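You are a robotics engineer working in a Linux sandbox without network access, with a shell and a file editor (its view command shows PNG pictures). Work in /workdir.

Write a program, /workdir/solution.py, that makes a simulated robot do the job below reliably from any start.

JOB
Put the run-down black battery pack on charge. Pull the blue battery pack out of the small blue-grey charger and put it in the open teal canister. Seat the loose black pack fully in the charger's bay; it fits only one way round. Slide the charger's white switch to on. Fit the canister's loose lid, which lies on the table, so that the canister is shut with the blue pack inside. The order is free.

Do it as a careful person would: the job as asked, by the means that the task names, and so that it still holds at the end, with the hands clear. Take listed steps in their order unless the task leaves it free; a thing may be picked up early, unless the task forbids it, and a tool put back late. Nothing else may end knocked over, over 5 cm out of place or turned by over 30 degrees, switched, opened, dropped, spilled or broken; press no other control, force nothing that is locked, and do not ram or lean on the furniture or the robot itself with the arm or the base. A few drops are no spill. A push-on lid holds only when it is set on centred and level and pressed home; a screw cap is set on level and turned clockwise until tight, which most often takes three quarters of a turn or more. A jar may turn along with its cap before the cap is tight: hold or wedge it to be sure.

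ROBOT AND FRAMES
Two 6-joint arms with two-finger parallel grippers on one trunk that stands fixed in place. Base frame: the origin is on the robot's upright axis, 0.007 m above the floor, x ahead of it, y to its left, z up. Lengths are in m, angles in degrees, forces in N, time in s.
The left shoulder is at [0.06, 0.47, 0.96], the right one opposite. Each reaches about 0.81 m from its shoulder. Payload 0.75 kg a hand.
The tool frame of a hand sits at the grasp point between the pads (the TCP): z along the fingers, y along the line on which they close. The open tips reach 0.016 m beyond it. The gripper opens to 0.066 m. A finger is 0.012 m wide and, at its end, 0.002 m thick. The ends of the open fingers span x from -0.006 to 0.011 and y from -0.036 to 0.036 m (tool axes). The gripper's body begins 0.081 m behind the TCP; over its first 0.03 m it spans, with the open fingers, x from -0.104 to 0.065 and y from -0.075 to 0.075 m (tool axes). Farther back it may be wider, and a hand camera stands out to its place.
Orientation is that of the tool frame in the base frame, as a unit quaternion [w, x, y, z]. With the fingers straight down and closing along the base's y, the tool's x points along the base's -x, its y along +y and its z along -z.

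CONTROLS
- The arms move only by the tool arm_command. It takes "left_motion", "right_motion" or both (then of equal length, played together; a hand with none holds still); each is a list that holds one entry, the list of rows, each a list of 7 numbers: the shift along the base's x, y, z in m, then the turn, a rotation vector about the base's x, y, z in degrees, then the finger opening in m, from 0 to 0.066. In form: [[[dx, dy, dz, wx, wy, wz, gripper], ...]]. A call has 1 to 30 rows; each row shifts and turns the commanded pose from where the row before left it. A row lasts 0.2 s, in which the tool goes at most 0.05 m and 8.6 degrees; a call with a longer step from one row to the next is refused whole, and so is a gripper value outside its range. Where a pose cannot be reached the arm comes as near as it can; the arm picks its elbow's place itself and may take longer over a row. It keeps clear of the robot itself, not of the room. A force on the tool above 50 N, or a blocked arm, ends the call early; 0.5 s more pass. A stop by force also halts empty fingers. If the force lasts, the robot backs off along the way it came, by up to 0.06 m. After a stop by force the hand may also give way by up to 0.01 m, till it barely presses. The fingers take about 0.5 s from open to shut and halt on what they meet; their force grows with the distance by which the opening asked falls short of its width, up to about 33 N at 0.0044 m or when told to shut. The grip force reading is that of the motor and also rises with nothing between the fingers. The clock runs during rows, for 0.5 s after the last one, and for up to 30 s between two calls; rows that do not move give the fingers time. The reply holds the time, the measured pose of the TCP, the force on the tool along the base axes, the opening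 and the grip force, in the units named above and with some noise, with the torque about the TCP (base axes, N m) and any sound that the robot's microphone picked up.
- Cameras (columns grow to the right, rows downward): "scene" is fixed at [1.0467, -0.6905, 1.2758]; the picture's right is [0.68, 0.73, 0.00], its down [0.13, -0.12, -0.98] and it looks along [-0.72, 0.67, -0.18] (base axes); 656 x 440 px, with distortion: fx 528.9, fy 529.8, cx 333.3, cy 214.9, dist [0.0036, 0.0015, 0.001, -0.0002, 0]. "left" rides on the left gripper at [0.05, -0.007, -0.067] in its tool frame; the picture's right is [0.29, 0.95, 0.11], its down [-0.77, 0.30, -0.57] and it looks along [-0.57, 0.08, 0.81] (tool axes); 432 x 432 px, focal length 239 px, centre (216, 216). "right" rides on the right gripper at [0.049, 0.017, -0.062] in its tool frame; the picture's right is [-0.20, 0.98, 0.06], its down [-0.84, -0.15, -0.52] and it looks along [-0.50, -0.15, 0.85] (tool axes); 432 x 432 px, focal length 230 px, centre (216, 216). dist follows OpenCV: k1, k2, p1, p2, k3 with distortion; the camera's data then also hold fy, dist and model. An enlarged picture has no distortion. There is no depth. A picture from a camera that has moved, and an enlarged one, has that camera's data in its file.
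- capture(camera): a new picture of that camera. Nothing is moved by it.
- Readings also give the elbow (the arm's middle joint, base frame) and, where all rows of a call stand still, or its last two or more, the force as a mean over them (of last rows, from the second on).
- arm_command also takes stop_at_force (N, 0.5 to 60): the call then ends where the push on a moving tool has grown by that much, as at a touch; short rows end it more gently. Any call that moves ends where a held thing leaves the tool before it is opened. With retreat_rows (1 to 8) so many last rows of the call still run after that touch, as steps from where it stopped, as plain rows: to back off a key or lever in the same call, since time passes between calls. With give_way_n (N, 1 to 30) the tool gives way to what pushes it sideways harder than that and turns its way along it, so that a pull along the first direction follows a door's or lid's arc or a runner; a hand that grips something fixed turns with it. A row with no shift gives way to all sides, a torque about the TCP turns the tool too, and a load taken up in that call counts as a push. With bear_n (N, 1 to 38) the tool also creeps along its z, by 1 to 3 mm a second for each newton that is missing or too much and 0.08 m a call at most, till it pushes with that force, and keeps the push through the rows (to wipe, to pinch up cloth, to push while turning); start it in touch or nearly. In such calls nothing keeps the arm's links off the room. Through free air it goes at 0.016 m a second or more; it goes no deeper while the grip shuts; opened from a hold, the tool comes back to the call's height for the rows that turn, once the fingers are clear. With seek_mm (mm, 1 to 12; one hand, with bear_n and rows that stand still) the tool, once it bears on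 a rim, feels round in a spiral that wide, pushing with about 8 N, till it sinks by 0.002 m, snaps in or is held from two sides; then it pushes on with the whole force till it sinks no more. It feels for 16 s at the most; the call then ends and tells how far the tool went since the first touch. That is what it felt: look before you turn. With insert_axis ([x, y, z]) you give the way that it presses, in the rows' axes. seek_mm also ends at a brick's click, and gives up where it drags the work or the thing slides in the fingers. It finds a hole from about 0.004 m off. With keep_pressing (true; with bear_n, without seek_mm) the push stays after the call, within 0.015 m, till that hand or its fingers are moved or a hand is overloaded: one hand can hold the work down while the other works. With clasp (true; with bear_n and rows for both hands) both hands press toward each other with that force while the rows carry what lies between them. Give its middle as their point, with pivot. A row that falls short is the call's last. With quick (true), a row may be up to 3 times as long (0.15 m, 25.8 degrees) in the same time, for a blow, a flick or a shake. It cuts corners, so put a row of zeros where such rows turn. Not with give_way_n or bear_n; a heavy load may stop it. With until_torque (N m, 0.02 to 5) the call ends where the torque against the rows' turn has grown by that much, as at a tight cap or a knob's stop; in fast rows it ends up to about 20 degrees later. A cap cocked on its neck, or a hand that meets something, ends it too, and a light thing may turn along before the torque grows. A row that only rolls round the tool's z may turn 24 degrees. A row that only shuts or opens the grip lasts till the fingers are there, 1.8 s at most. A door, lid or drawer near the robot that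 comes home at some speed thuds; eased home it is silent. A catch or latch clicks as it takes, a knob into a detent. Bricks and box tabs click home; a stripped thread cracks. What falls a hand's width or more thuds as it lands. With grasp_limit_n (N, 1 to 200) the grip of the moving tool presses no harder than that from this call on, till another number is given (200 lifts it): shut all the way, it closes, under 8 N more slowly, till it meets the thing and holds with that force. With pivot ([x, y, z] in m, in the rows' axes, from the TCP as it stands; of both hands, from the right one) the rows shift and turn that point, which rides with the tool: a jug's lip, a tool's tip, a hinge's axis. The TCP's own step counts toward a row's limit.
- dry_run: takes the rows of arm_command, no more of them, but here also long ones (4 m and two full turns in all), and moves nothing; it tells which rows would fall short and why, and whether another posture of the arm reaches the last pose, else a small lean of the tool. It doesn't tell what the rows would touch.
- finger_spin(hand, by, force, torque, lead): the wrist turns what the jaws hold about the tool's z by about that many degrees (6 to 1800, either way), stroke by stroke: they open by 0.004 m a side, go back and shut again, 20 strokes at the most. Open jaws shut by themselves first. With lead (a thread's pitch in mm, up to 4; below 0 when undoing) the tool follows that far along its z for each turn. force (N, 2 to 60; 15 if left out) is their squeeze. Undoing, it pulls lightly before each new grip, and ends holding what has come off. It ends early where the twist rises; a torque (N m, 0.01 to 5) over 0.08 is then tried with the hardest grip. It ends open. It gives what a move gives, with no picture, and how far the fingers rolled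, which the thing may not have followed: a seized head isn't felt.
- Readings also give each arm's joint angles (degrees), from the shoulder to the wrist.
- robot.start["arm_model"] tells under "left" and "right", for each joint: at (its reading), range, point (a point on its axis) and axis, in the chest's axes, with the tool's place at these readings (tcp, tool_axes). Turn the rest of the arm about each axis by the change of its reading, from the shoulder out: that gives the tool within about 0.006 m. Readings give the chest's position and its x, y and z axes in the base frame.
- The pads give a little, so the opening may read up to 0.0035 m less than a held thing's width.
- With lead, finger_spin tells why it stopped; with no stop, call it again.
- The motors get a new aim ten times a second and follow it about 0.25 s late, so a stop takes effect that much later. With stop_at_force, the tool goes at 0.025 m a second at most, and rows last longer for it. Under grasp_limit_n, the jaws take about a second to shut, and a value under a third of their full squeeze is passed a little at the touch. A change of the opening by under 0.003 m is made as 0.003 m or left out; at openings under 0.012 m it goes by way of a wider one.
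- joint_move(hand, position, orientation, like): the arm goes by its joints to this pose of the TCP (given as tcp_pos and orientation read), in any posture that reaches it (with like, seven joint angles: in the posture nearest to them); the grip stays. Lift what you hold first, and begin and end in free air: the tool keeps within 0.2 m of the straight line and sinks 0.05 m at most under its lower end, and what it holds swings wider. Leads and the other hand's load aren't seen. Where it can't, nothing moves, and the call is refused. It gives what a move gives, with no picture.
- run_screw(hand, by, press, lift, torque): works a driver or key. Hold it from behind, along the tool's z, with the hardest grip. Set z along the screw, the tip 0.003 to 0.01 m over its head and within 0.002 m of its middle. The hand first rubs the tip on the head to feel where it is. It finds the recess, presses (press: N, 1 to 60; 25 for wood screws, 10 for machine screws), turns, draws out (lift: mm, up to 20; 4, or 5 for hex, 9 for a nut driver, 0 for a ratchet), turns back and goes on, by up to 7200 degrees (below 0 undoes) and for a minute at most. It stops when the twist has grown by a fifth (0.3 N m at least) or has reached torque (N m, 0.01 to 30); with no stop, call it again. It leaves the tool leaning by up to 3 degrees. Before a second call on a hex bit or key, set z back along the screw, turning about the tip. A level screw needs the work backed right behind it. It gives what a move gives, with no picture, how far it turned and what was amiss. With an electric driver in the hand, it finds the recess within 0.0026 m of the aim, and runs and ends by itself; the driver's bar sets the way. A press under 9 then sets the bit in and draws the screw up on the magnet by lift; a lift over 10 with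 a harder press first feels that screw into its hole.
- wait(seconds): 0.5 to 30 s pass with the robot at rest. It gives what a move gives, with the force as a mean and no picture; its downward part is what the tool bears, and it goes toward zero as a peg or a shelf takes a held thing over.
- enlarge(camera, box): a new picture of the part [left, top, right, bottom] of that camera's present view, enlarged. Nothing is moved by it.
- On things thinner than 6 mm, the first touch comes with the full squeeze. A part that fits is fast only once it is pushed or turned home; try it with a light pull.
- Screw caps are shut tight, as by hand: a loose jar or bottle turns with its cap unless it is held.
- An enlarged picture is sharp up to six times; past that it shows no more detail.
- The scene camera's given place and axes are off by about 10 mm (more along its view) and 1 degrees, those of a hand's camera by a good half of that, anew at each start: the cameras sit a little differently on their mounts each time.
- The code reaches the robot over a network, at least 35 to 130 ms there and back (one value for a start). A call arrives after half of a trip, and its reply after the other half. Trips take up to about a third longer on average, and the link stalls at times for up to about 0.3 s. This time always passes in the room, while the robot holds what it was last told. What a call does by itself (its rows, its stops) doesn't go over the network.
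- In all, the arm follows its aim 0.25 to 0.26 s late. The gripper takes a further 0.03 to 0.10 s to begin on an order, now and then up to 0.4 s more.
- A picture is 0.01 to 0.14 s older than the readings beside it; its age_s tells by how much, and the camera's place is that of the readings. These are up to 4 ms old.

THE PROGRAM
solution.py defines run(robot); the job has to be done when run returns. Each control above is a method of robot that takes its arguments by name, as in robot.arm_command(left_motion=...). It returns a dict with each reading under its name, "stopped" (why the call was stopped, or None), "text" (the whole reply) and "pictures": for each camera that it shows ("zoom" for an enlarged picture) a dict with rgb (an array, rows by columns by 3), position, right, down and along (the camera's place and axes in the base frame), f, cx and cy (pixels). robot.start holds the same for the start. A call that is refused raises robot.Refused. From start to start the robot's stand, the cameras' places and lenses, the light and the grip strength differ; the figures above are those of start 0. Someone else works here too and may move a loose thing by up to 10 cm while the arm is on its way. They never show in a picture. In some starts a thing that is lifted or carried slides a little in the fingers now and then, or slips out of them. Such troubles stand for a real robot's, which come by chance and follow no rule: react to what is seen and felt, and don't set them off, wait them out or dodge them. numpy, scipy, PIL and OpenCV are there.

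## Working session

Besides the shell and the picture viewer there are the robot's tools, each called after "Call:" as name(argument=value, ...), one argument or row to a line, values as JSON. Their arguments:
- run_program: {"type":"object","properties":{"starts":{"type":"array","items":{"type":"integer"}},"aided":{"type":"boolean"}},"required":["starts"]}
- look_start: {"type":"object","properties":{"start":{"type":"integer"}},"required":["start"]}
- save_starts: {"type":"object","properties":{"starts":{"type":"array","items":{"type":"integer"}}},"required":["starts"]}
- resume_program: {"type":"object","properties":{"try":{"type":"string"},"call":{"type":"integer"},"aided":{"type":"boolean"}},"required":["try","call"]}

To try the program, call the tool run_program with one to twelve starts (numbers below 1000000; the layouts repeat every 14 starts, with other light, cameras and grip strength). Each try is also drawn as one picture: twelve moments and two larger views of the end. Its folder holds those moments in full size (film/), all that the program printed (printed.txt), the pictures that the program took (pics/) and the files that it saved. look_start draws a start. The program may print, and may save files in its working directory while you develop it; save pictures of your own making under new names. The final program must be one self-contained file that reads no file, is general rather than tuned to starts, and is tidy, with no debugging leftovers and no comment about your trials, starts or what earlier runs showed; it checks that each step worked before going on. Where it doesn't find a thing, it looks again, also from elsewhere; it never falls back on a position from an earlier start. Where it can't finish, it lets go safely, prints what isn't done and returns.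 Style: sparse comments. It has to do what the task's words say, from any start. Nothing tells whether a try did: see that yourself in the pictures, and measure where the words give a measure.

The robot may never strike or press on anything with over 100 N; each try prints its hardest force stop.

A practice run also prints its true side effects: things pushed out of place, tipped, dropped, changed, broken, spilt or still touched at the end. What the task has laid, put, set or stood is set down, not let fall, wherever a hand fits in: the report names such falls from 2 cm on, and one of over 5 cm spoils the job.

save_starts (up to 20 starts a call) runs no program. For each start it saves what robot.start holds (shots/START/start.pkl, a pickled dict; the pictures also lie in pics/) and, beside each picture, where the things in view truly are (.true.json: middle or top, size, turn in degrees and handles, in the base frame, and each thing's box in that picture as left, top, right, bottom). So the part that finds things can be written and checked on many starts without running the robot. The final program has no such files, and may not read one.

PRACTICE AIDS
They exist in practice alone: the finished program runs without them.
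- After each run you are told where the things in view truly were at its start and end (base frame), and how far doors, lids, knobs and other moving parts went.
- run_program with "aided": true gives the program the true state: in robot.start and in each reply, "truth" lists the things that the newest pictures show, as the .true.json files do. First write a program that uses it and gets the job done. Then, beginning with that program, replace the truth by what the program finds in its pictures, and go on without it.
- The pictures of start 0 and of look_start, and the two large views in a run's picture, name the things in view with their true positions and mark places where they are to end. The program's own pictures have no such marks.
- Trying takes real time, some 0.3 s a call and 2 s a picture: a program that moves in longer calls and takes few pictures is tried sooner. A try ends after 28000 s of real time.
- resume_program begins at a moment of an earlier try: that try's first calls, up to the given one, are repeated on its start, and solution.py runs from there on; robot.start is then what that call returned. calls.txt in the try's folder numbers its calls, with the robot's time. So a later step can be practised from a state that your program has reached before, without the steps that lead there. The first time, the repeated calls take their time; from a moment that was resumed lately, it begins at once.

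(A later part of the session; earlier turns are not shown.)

View /workdir/pics/m_scene0.png

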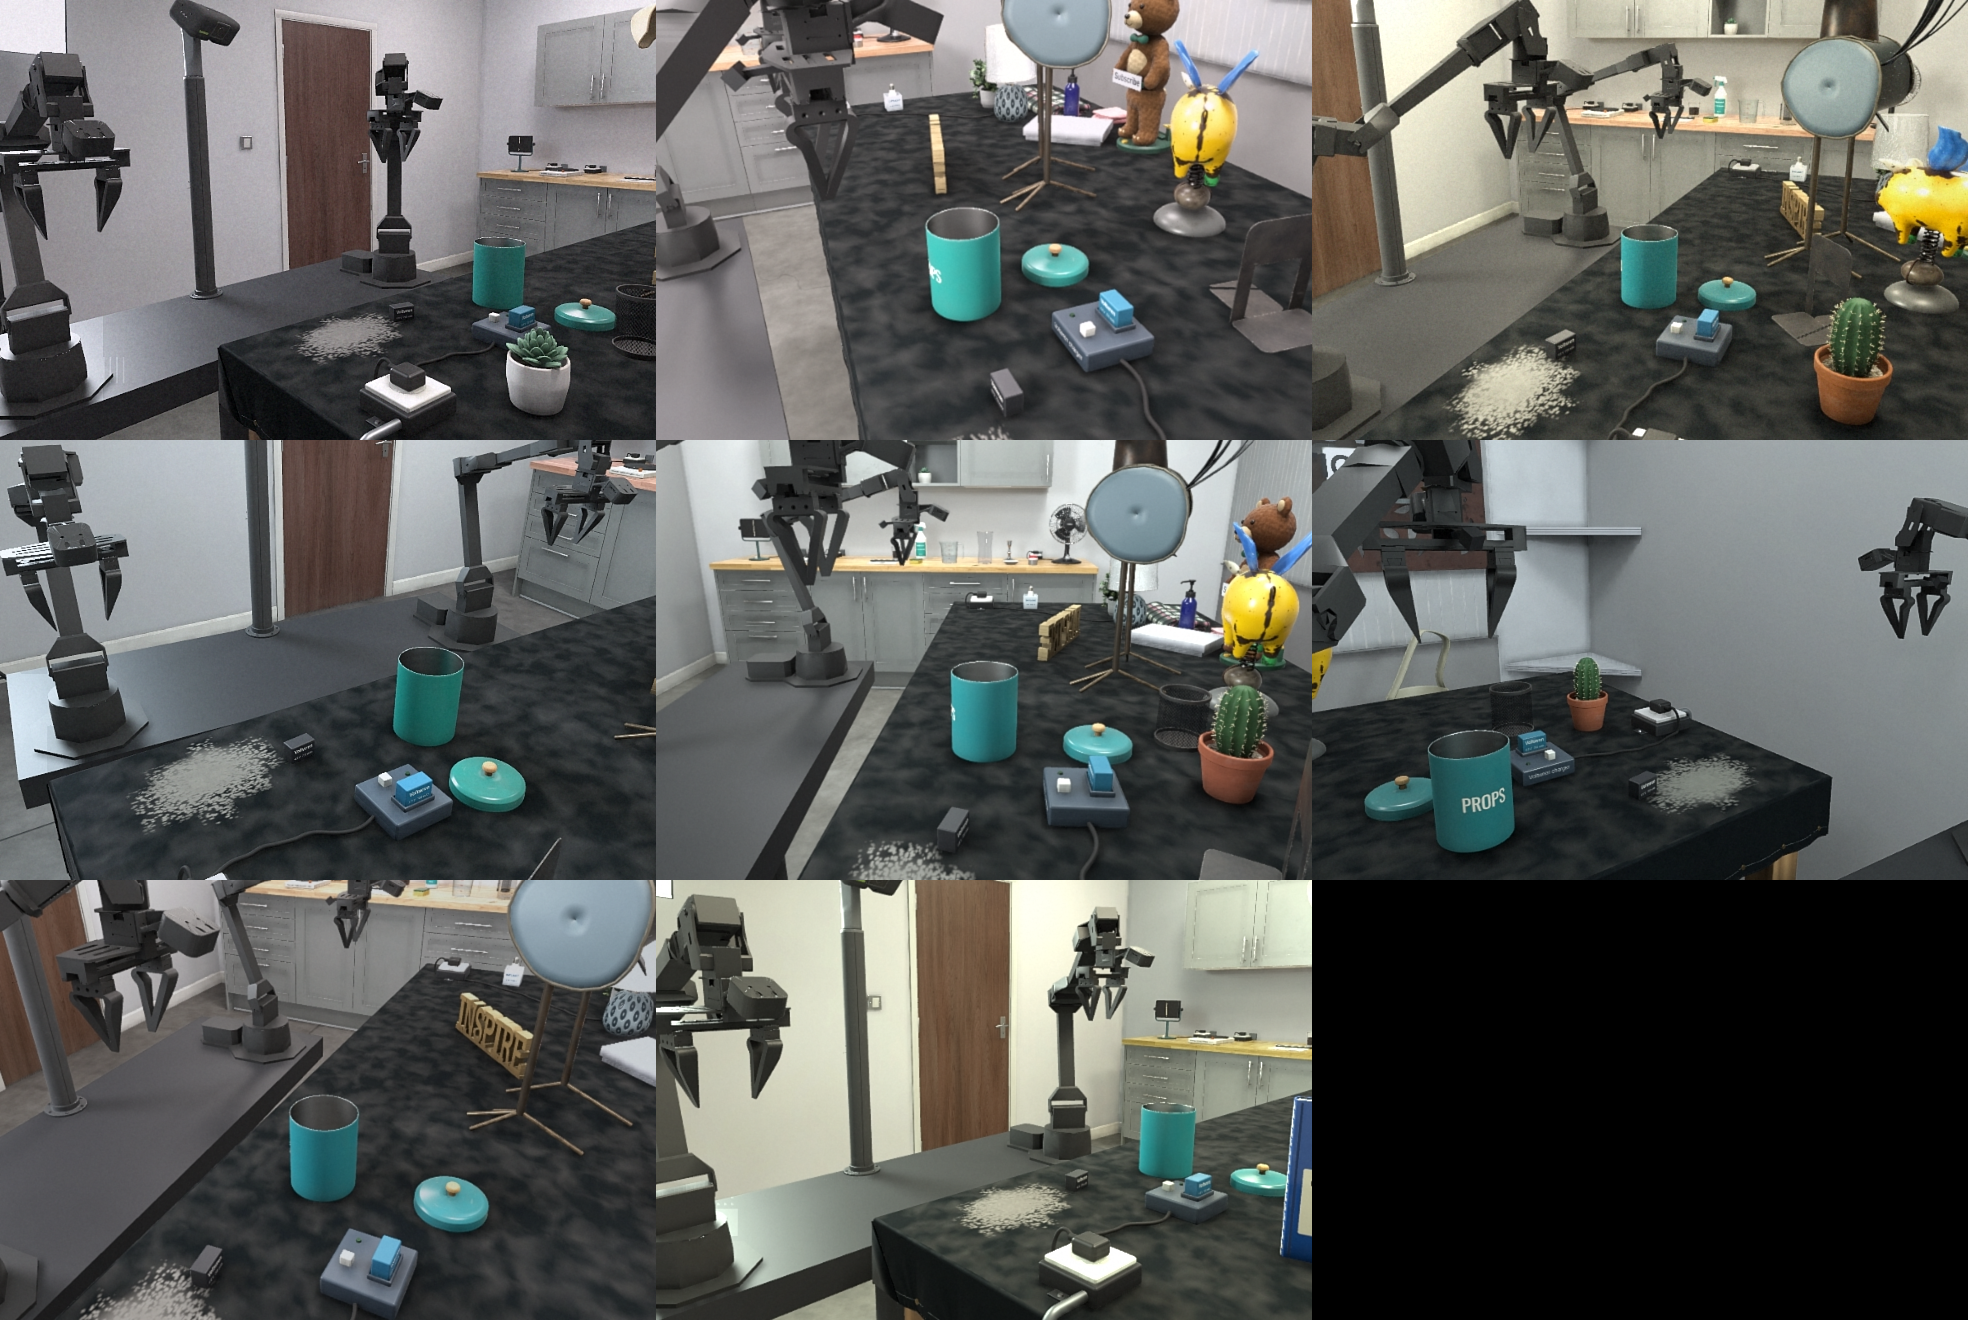

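View /workdir/pics/m_scene1.png

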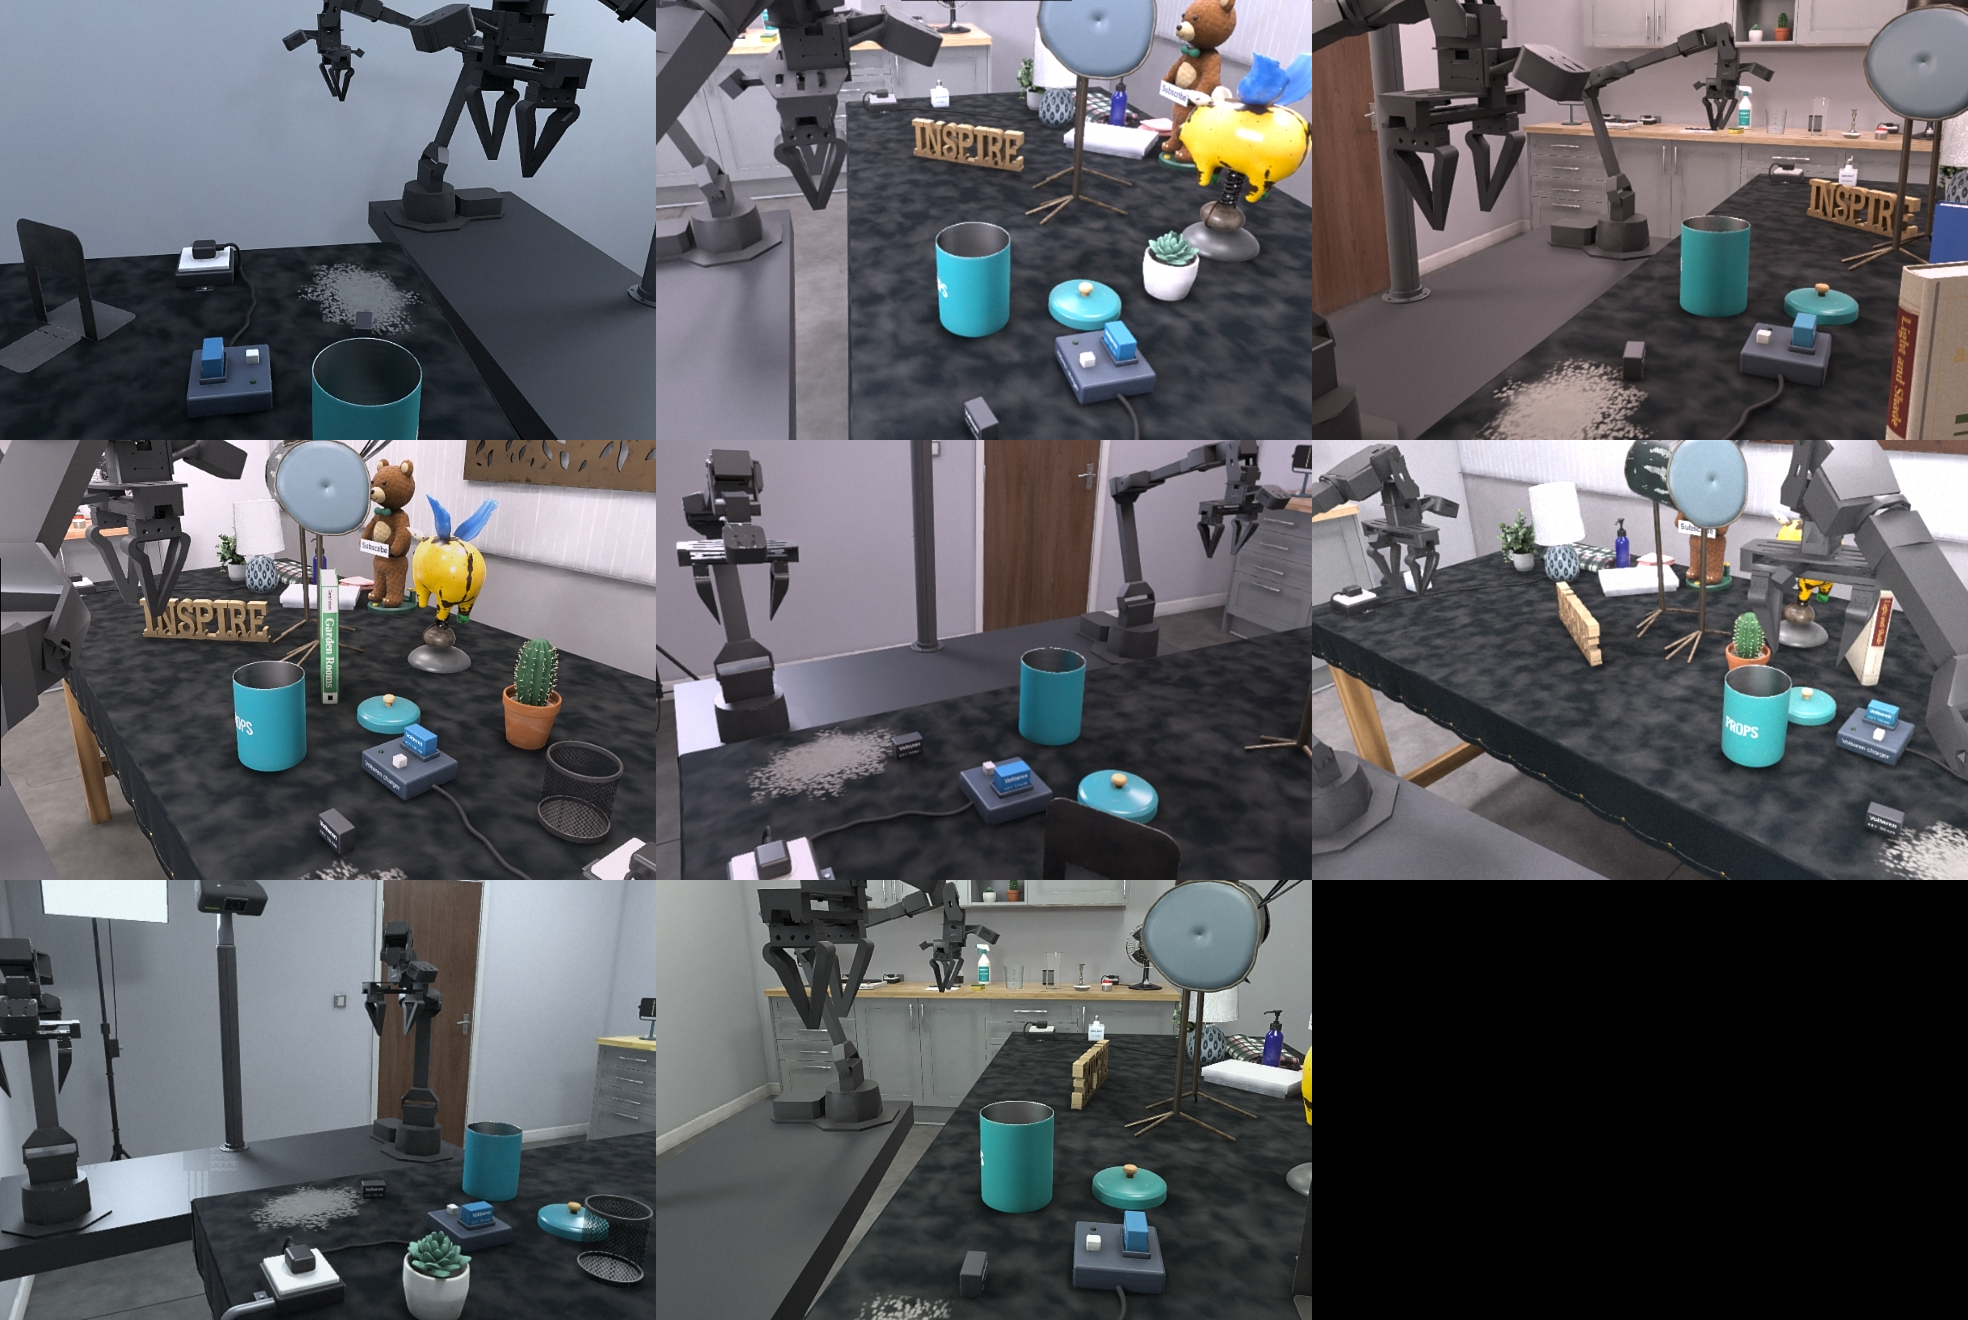

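View /workdir/pics/m_right0.png

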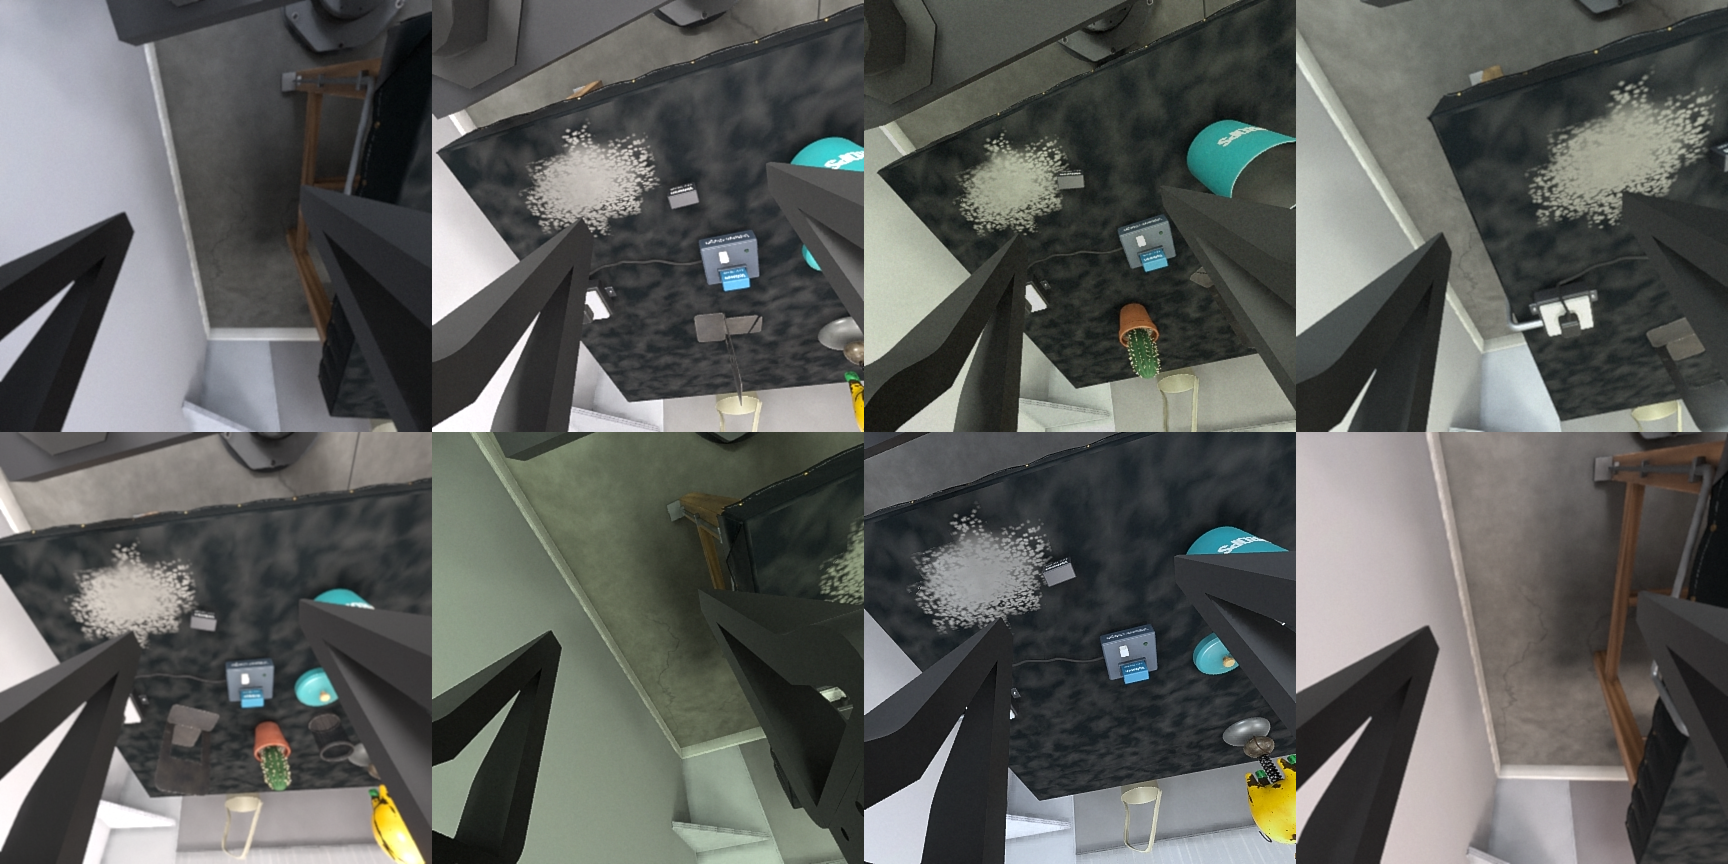

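```bash
cd /workdir; cat > solution.py <<'E'
import numpy as np, pickle
from scipy.spatial.transform import Rotation as Rot
def q2R(q): return Rot.from_quat([q[1],q[2],q[3],q[0]]).as_matrix()
def run(robot):
    s=robot.start
    T={t['name']:t for t in s['truth']} if isinstance(s['truth'],list) else s['truth']
    print(s['truth'])
    print([m for m in dir(robot) if not m.startswith('_')])
    for box in ([380,270,520,385],[310,355,390,425],[350,225,450,300],[245,195,375,325]):
        r=robot.enlarge(camera='scene',box=box)
        print(r['text'],{k:v if k!='rgb' else v.shape for k,v in r['pictures']['zoom'].items()}, r.get('truth'))
    h='right'
    p=np.array(s[h+'_tcp_pos'])
    def go(t,g=0.066):
        nonlocal p
        d=np.array(t)-p
        n=int(np.ceil(np.linalg.norm(d)/0.03))
        r=robot.arm_command(**{h+'_motion':[[list(d/n)+[0,0,0,g]]*n]})
        p=np.array(t)
        print(t,r['text'],list(r['pictures']),r.get('truth'))
        return r
    go([0.42,-0.26,1.1])
    go([0.42,-0.26,1.0])
    r=robot.enlarge(camera=h,box=[100,80,330,310])
    print({k:v if k!='rgb' else v.shape for k,v in r['pictures']['zoom'].items()})
    go([0.59,-0.22,1.03])
    r=robot.enlarge(camera=h,box=[100,80,330,310])
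    r=robot.capture(camera=h)
    print(r['text'])
    go([0.59,-0.22,1.1])
    go([0.62,-0.03,1.1])
    r=robot.enlarge(camera=h,box=[100,80,330,310])
    go([0.47,-0.045,1.12])
    r=robot.enlarge(camera=h,box=[100,80,330,310])
E
```

```text
(no output)
```

Call:
run_program(
  starts=[1],
  aided=true,
)

```text
start 1: the program ran to its end; ended at 9 s after 15 calls; force stops 0; side effects: none; picture: runs/002_start1/film.png
truly, at the start (base frame, m): battery charger middle [0.59, -0.219, 0.911], turned -96.0 degrees; blue battery pack middle [0.61, -0.221, 0.941], turned -96.0 degrees; canister middle [0.468, -0.045, 0.96], turned -96.0 degrees; black battery pack middle [0.423, -0.259, 0.907], turned -95.0 degrees; charger bay top [0.61, -0.221, 0.926], turned -96.0 degrees; charger switch middle [0.56, -0.228, 0.929], slid to 0.0 (shut 0.0, open 0.014); wooden word sign middle [0.642, 0.509, 0.943], turned -109.0 degrees
truly, at the end (base frame, m): battery charger middle [0.59, -0.219, 0.911], turned -96.0 degrees; blue battery pack middle [0.61, -0.221, 0.941], turned -96.0 degrees; canister middle [0.468, -0.045, 0.96], turned -96.0 degrees; black battery pack middle [0.423, -0.259, 0.907], turned -95.0 degrees; charger bay top [0.61, -0.221, 0.926], turned -96.0 degrees; charger switch middle [0.56, -0.228, 0.929], slid to 0.0 (shut 0.0, open 0.014); battery charger cord middle [0.553, -0.43, 0.904]; lid middle [0.639, -0.028, 0.914], turned -87.0 degrees; battery charger plug middle [0.604, -0.543, 0.932], turned -96.0 degrees; wooden word sign middle [0.642, 0.509, 0.943], turned -109.0 degrees; bookend middle [0.834, -0.271, 0.97], turned -101.0 degrees
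truly, parts that move: charger switch slides from 0 (shut) to 14 (open) mm: 0 at the start, 0 to 0 on the way, 0 at the end
'tilt': 0, 'foot_top_z': [0.892, 1.048]}, {'name': 'wooden word sign', 'centre': [0.642, 0.509, 0.943], 'size': [0.295, 0.023, 0.102], 'yaw': -109.0, 'tilt': 0, 'foot_top_z': [0.892, 0.994]}]
[0.47, -0.045, 1.12] t: 9.1
left_tcp_pos: [0.2999, 0.471, 1.1576]
left_orientation: [-0.004, 0.0, 1.0, 0.002]
left_contact_force: [0.5, 0.0, 0.9]
left_torque: [-0.05, -0.06, -0.06]
left_opening: 0.0661
left_finger_force: 0.2
left_joint angles: [-0.1, -19.3, 0.0, 91.0, -0.2, 108.9, -0.2]
left_elbow: [0.0171, 0.4701, 1.263]
right_tcp_pos: [0.4006, -0.2426, 1.034]
right_orientation: [-0.015, 0.0, 1.0, -0.008]
right_contact_force: [15.3, 9.2, 6.4]
right_torque: [-0.05, 0.31, 0.02]
right_opening: 0.0661
right_finger_force: 0.0
right_joint angles: [33.6, 11.2, 0.0, 80.6, 0.2, 90.2, 33.5]
right_elbow: [0.1569, -0.4061, 1.243]
right joints allow a turn about the tool's z of: [140.0, -200.0]
chest position: [0.0, 0.0002, 0.9598]
chest axes: [[1.0, 0.0, 0.0], [0.0, 1.0, 0.0], [0.0, 0.0, 1.0]] [] [{'name': 'battery charger', 'centre': [0.59, -0.219, 0.911], 'size': [0.1, 0.1, 0.038], 'yaw': -96.0, 'tilt': 0, 'foot_top_z': [0.892, 0.93]}, {'name': 'blue battery pack', 'centre': [0.61, -0.221, 0.941], 'size': [0.046, 0.024, 0.03], 'yaw': -96.0, 'tilt': 0, 'foot_top_z': [0.926, 0.956]}, {'name': 'canister', 'centre': [0.468, -0.045, 0.96], 'size': [0.106, 0.106, 0.135], 'yaw': -96.0, 'tilt': 0, 'foot_top_z': [0.892, 1.027]}, {'name': 'black battery pack', 'centre': [0.423, -0.259, 0.907], 'size': [0.046, 0.024, 0.03], 'yaw': -95.0, 'tilt': 0, 'foot_top_z': [0.892, 0.922]}, {'name': 'charger bay', 'top': [0.61, -0.221, 0.926], 'size': [0.048, 0.026], 'yaw': -96.0}, {'name':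 'charger switch', 'centre': [0.56, -0.228, 0.929], 'handles': [[0.56, -0.228, 0.93]], 'moves': 'slides', 'axis': [-0.11, -0.99, 0.0], 'now': 0.0, 'shut_open': [0.0, 0.014]}, {'name': 'battery charger cord', 'centre': [0.553, -0.43, 0.904], 'corners': [[0.574, -0.539, 0.943], [0.584, -0.27, 0.9], [0.584, -0.27, 0.9], [0.544, -0.541, 0.911]], 'top_z': 0.949}, {'name': 'lid', 'centre': [0.639, -0.028, 0.914], 'size': [0.112, 0.112, 0.044], 'yaw': -87.0, 'tilt': 0, 'foot_top_z': [0.892, 0.936], 'handles': [[0.639, -0.028, 0.931]]}, {'name': 'wooden word sign', 'centre': [0.642, 0.509, 0.943], 'size': [0.295, 0.023, 0.102], 'yaw': -109.0, 'tilt': 0, 'foot_top_z': [0.892, 0.994]}, {'name': 'bookend', 'centre': [0.834, -0.271, 0.97], 'size': [0.16, 0.118, 0.156], 'yaw': -101.0, 'tilt': 0, 'foot_top_z': [0.892, 1.048]}]
```

```bash
cd /workdir/runs/002_start1; ls . pics film; cat calls.txt | cut -c1-300; cut -c1-330 printed.txt | grep -v '^left_' | grep -v chest | head -90
```

```text
.:
calls.txt
film
film.png
pics
printed.txt
solution.py

film:
00_0s.png
01_0s.png
02_0s.png
03_5s.png
04_5s.png
05_5s.png
06_5s.png
07_5s.png
08_5s.png
09_9s.png
10_9s.png
11_9s.png

pics:
000_left.json
000_left.png
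000_right.json
000_right.png
000_scene.json
000_scene.png
001_zoom.json
001_zoom.png
002_zoom.json
002_zoom.png
003_zoom.json
003_zoom.png
004_zoom.json
004_zoom.png
007_zoom.json
007_zoom.png
010_zoom.json
010_zoom.png
011_right.json
011_right.png
014_zoom.json
014_zoom.png
016_zoom.json
016_zoom.png
1 0.1 s enlarge
2 0.1 s enlarge
3 0.2 s enlarge
4 0.3 s enlarge
5 2.3 s arm_command
6 3.6 s arm_command
7 3.7 s enlarge
8 5.4 s arm_command
9 5.5 s enlarge
10 5.6 s capture
11 6.3 s arm_command
12 7.1 s arm_command
13 7.2 s enlarge
14 9.1 s arm_command
15 9.1 s enlarge
[{'name': 'battery charger', 'centre': [0.59, -0.219, 0.911], 'size': [0.1, 0.1, 0.038], 'yaw': -96.0, 'tilt': 0, 'foot_top_z': [0.892, 0.93]}, {'name': 'blue battery pack', 'centre': [0.61, -0.221, 0.941], 'size': [0.046, 0.024, 0.03], 'yaw': -96.0, 'tilt': 0, 'foot_top_z': [0.926, 0.956]}, {'name': 'canister', 'centre': [0.468
['Refused', 'start']
3.88 times; it has an f, cx and cy of its own {'position': array([ 0.2002, -0.6992,  1.3667]), 'right': array([ 0.9049, -0.4257,  0.    ]), 'down': array([-0.1792, -0.3809, -0.9071]), 'along': array([ 0.3861,  0.8208, -0.4209]), 'f': 2139.2, 'cx': -192.7, 'cy': -179.2, 'age_s': 0.11, 'rgb': (444, 656, 3)} [{'name': 'battery char
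6.41 times; it has an f, cx and cy of its own {'position': array([ 0.2002, -0.6992,  1.3667]), 'right': array([ 0.9049, -0.4257,  0.    ]), 'down': array([-0.1792, -0.3809, -0.9071]), 'along': array([ 0.3861,  0.8208, -0.4209]), 'f': 3535.1, 'cx': 106.8, 'cy': -839.3, 'age_s': 0.114, 'rgb': (444, 656, 3)} [{'name': 'battery char
5.93 times; it has an f, cx and cy of its own {'position': array([ 0.2002, -0.6992,  1.3667]), 'right': array([ 0.9049, -0.4257,  0.    ]), 'down': array([-0.1792, -0.3809, -0.9071]), 'along': array([ 0.3861,  0.8208, -0.4209]), 'f': 3269.9, 'cx': -173.0, 'cy': -8.5, 'age_s': 0.117, 'rgb': (444, 656, 3)} [{'name': 'battery charg
3.43 times; it has an f, cx and cy of its own {'position': array([ 0.2002, -0.6992,  1.3667]), 'right': array([ 0.9049, -0.4257,  0.    ]), 'down': array([-0.1792, -0.3809, -0.9071]), 'along': array([ 0.3861,  0.8208, -0.4209]), 'f': 1888.7, 'cx': 346.7, 'cy': 97.5, 'age_s': 0.065, 'rgb': (444, 656, 3)} [{'name': 'battery charge
[0.42, -0.26, 1.1] t: 2.3
right_tcp_pos: [0.416, -0.2632, 1.0993]
right_orientation: [-0.008, 0.0, 1.0, -0.002]
right_contact_force: [-14.5, -9.0, -8.4]
right_torque: [-0.23, 0.21, -0.03]
right_opening: 0.0661
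right_finger_force: 0.0
right_joint angles: [30.0, 12.0, 0.0, 66.9, 0.3, 102.1, 30.0]
right_elbow: [0.1639, -0.41, 1.2409]
right joints allow a turn about the tool's z of: [140.0, -200.0]
[0.42, -0.26, 1.0] t: 3.6
right_tcp_pos: [0.4182, -0.2616, 0.9986]
right_orientation: [-0.008, 0.0, 1.0, -0.002]
right_contact_force: [8.1, 2.9, 4.1]
right_torque: [-0.05, 0.26, 0.02]
right_opening: 0.0661
right_finger_force: 0.0
right_joint angles: [30.1, 12.0, 0.0, 86.2, 0.2, 82.8, 30.0]
right_elbow: [0.1639, -0.41, 1.2409]
right joints allow a turn about the tool's z of: [140.0, -200.0]
{'position': array([ 0.3724, -0.2525,  1.0617]), 'right': array([ 0.3231,  0.9459, -0.0308]), 'down': array([ 0.7902, -0.2518,  0.5586]), 'along': array([ 0.5207, -0.2049, -0.8288]), 'f': 487.5, 'cx': 217.9, 'cy': 255.4, 'age_s': 0.037, 'rgb': (432, 432, 3)}
[0.59, -0.22, 1.03] t: 5.4
right_tcp_pos: [0.549, -0.2292, 1.0196]
right_orientation: [-0.004, 0.0, 1.0, 0.0]
right_contact_force: [-11.2, -5.6, -2.3]
right_torque: [0.23, -0.22, -0.01]
right_opening: 0.0661
right_finger_force: 0.0
right_joint angles: [26.1, 51.3, 0.0, 15.5, 0.2, 113.8, 26.2]
right_elbow: [0.3039, -0.3499, 1.101]
right hand out of reach, approached as far as the arm can: row 5 (row 5: the arm is stretched; short by 0.011 m and 0.0 degrees)
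right joints allow a turn about the tool's z of: [150.0, -200.0]
taken
[0.59, -0.22, 1.1] t: 6.3
right_tcp_pos: [0.5483, -0.2297, 1.0206]
right_orientation: [-0.006, 0.0, 1.0, -0.001]
right_contact_force: [-7.7, -3.7, -0.6]
right_torque: [0.17, -0.25, 0.0]
right_opening: 0.0661
right_finger_force: 0.1
right_joint angles: [26.1, 52.0, 0.0, 13.9, 0.2, 114.8, 26.2]
right_elbow: [0.3051, -0.3499, 1.098]
right hand out of reach, approached as far as the arm can: row 1 (row 1: the arm is stretched; short by 0.021 m and 0.0 degrees)
right joints allow a turn about the tool's z of: [150.0, -200.0]
[0.62, -0.03, 1.1] t: 7.1
right_tcp_pos: [0.5482, -0.2298, 1.0207]
right_orientation: [-0.006, 0.0, 1.0, -0.001]
right_contact_force: [-6.9, -3.0, 1.2]
right_torque: [0.22, -0.26, 0.03]
right_opening: 0.0661
right_finger_force: 0.0
right_joint angles: [26.1, 52.3, 0.0, 13.3, 0.2, 115.2, 26.2]
right_elbow: [0.306, -0.3489, 1.0961]
right hand out of reach, approached as far as the arm can: row 1 (row 1: the arm is stretched; short by 0.026 m and 0.0 degrees)
right joints allow a turn about the tool's z of: [140.0, -200.0]
[0.47, -0.045, 1.12] t: 9.1
right_tcp_pos: [0.4006, -0.2426, 1.034]
right_orientation: [-0.015, 0.0, 1.0, -0.008]
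right_contact_force: [15.3, 9.2, 6.4]
right_torque: [-0.05, 0.31, 0.02]
right_opening: 0.0661
right_finger_force: 0.0
right_joint angles: [33.6, 11.2, 0.0, 80.6, 0.2, 90.2, 33.5]
right_elbow: [0.1569, -0.4061, 1.243]
right joints allow a turn about the tool's z of: [140.0, -200.0]
```

```bash
cd /workdir; cat > mont.py <<'E'
import sys
from PIL import Image, ImageDraw
def mont(files,out,n=3,scale=1.0):
    ims=[Image.open(f).convert('RGB') if isinstance(f,str) else f for f in files]
    if scale!=1: ims=[i.resize((int(i.width*scale),int(i.height*scale)),Image.LANCZOS) for i in ims]
    w=max(i.width for i in ims);h=max(i.height for i in ims)
    o=Image.new('RGB',(w*n,h*((len(ims)+n-1)//n)))
    for k,i in enumerate(ims):
        o.paste(i,(k%n*w,k//n*h))
        if isinstance(files[k],str): ImageDraw.Draw(o).text((k%n*w+3,k//n*h+3),'/'.join(files[k].split('/')[-3:]).replace('/pics',''),fill=(255,255,0))
    o.save(out)
if __name__=='__main__':
    mont(sys.argv[4:],sys.argv[1],int(sys.argv[2]),float(sys.argv[3]))
E
python3 mont.py pics/a.png 2 1 runs/002_start1/pics/00[1-4]_zoom.png; python3 mont.py pics/b.png 3 1 runs/002_start1/pics/007_zoom.png runs/002_start1/pics/01[01]*.png
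```

```text
(no output)
```

View /workdir/pics/a.png

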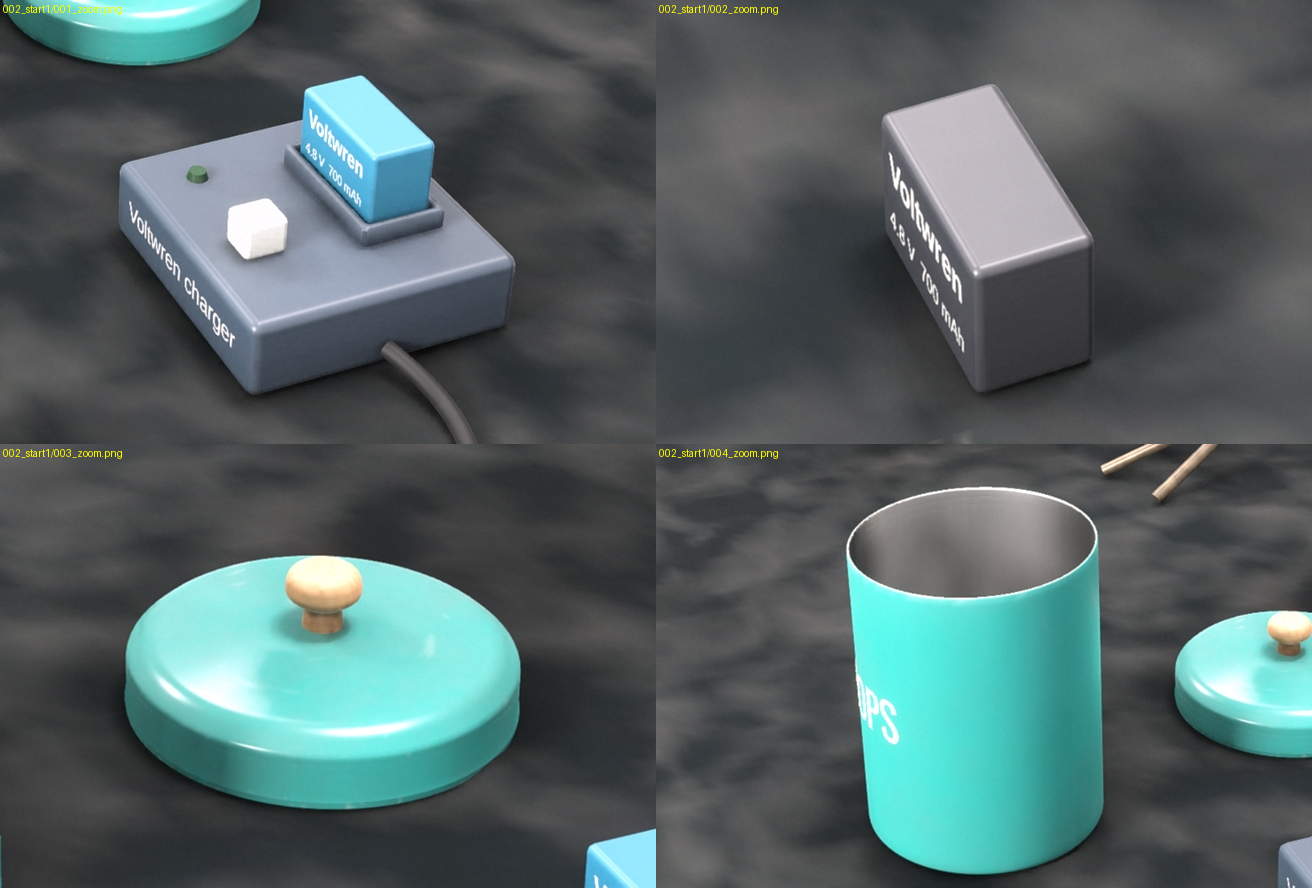

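View /workdir/pics/b.png

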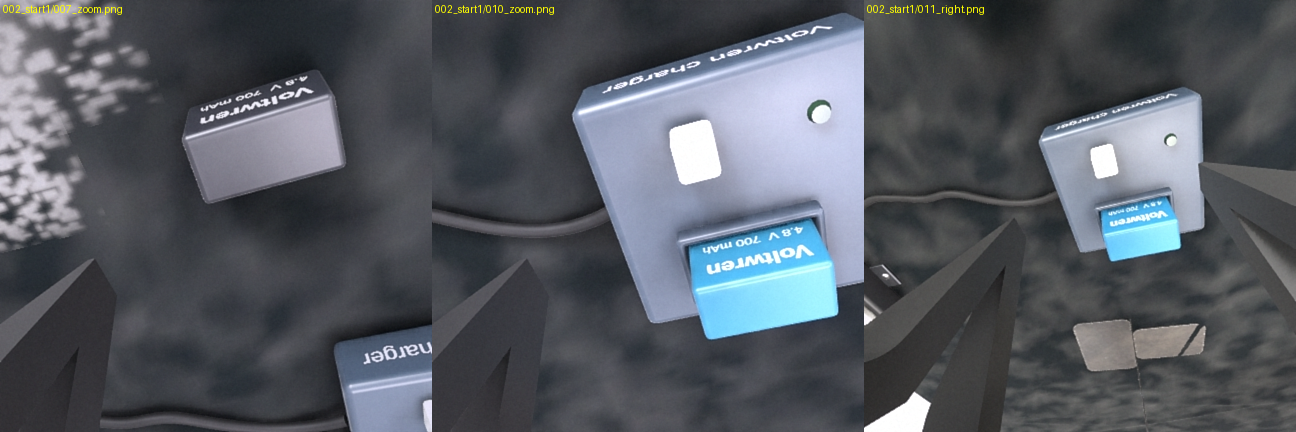

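Call:
save_starts(
  starts=[28,29,100,101,102,103,104,105,106,107,108,109,110,111,5000,77777,123456,654321,900001,999999],
)

```text
shots/28: start.pkl, pics/000_scene.true.json, pics/000_right.true.json, pics/000_left.true.json
shots/29: start.pkl, pics/000_scene.true.json, pics/000_right.true.json, pics/000_left.true.json
shots/100: start.pkl, pics/000_scene.true.json, pics/000_right.true.json, pics/000_left.true.json
shots/101: start.pkl, pics/000_scene.true.json, pics/000_right.true.json, pics/000_left.true.json
shots/102: start.pkl, pics/000_scene.true.json, pics/000_right.true.json, pics/000_left.true.json
shots/103: start.pkl, pics/000_scene.true.json, pics/000_right.true.json, pics/000_left.true.json
shots/104: start.pkl, pics/000_scene.true.json, pics/000_right.true.json, pics/000_left.true.json
shots/105: start.pkl, pics/000_scene.true.json, pics/000_right.true.json, pics/000_left.true.json
shots/106: start.pkl, pics/000_scene.true.json, pics/000_right.true.json, pics/000_left.true.json
shots/107: start.pkl, pics/000_scene.true.json, pics/000_right.true.json, pics/000_left.true.json
shots/108: start.pkl, pics/000_scene.true.json, pics/000_right.true.json, pics/000_left.true.json
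shots/109: start.pkl, pics/000_scene.true.json, pics/000_right.true.json, pics/000_left.true.json
shots/110: start.pkl, pics/000_scene.true.json, pics/000_right.true.json, pics/000_left.true.json
shots/111: start.pkl, pics/000_scene.true.json, pics/000_right.true.json, pics/000_left.true.json
shots/5000: start.pkl, pics/000_scene.true.json, pics/000_right.true.json, pics/000_left.true.json
shots/77777: start.pkl, pics/000_scene.true.json, pics/000_right.true.json, pics/000_left.true.json
shots/123456: start.pkl, pics/000_scene.true.json, pics/000_right.true.json, pics/000_left.true.json
shots/654321: start.pkl, pics/000_scene.true.json, pics/000_right.true.json, pics/000_left.true.json
shots/900001: start.pkl, pics/000_scene.true.json, pics/000_right.true.json, pics/000_left.true.json
shots/999999: start.pkl, pics/000_scene.true.json, pics/000_right.true.json, pics/000_left.true.json
```

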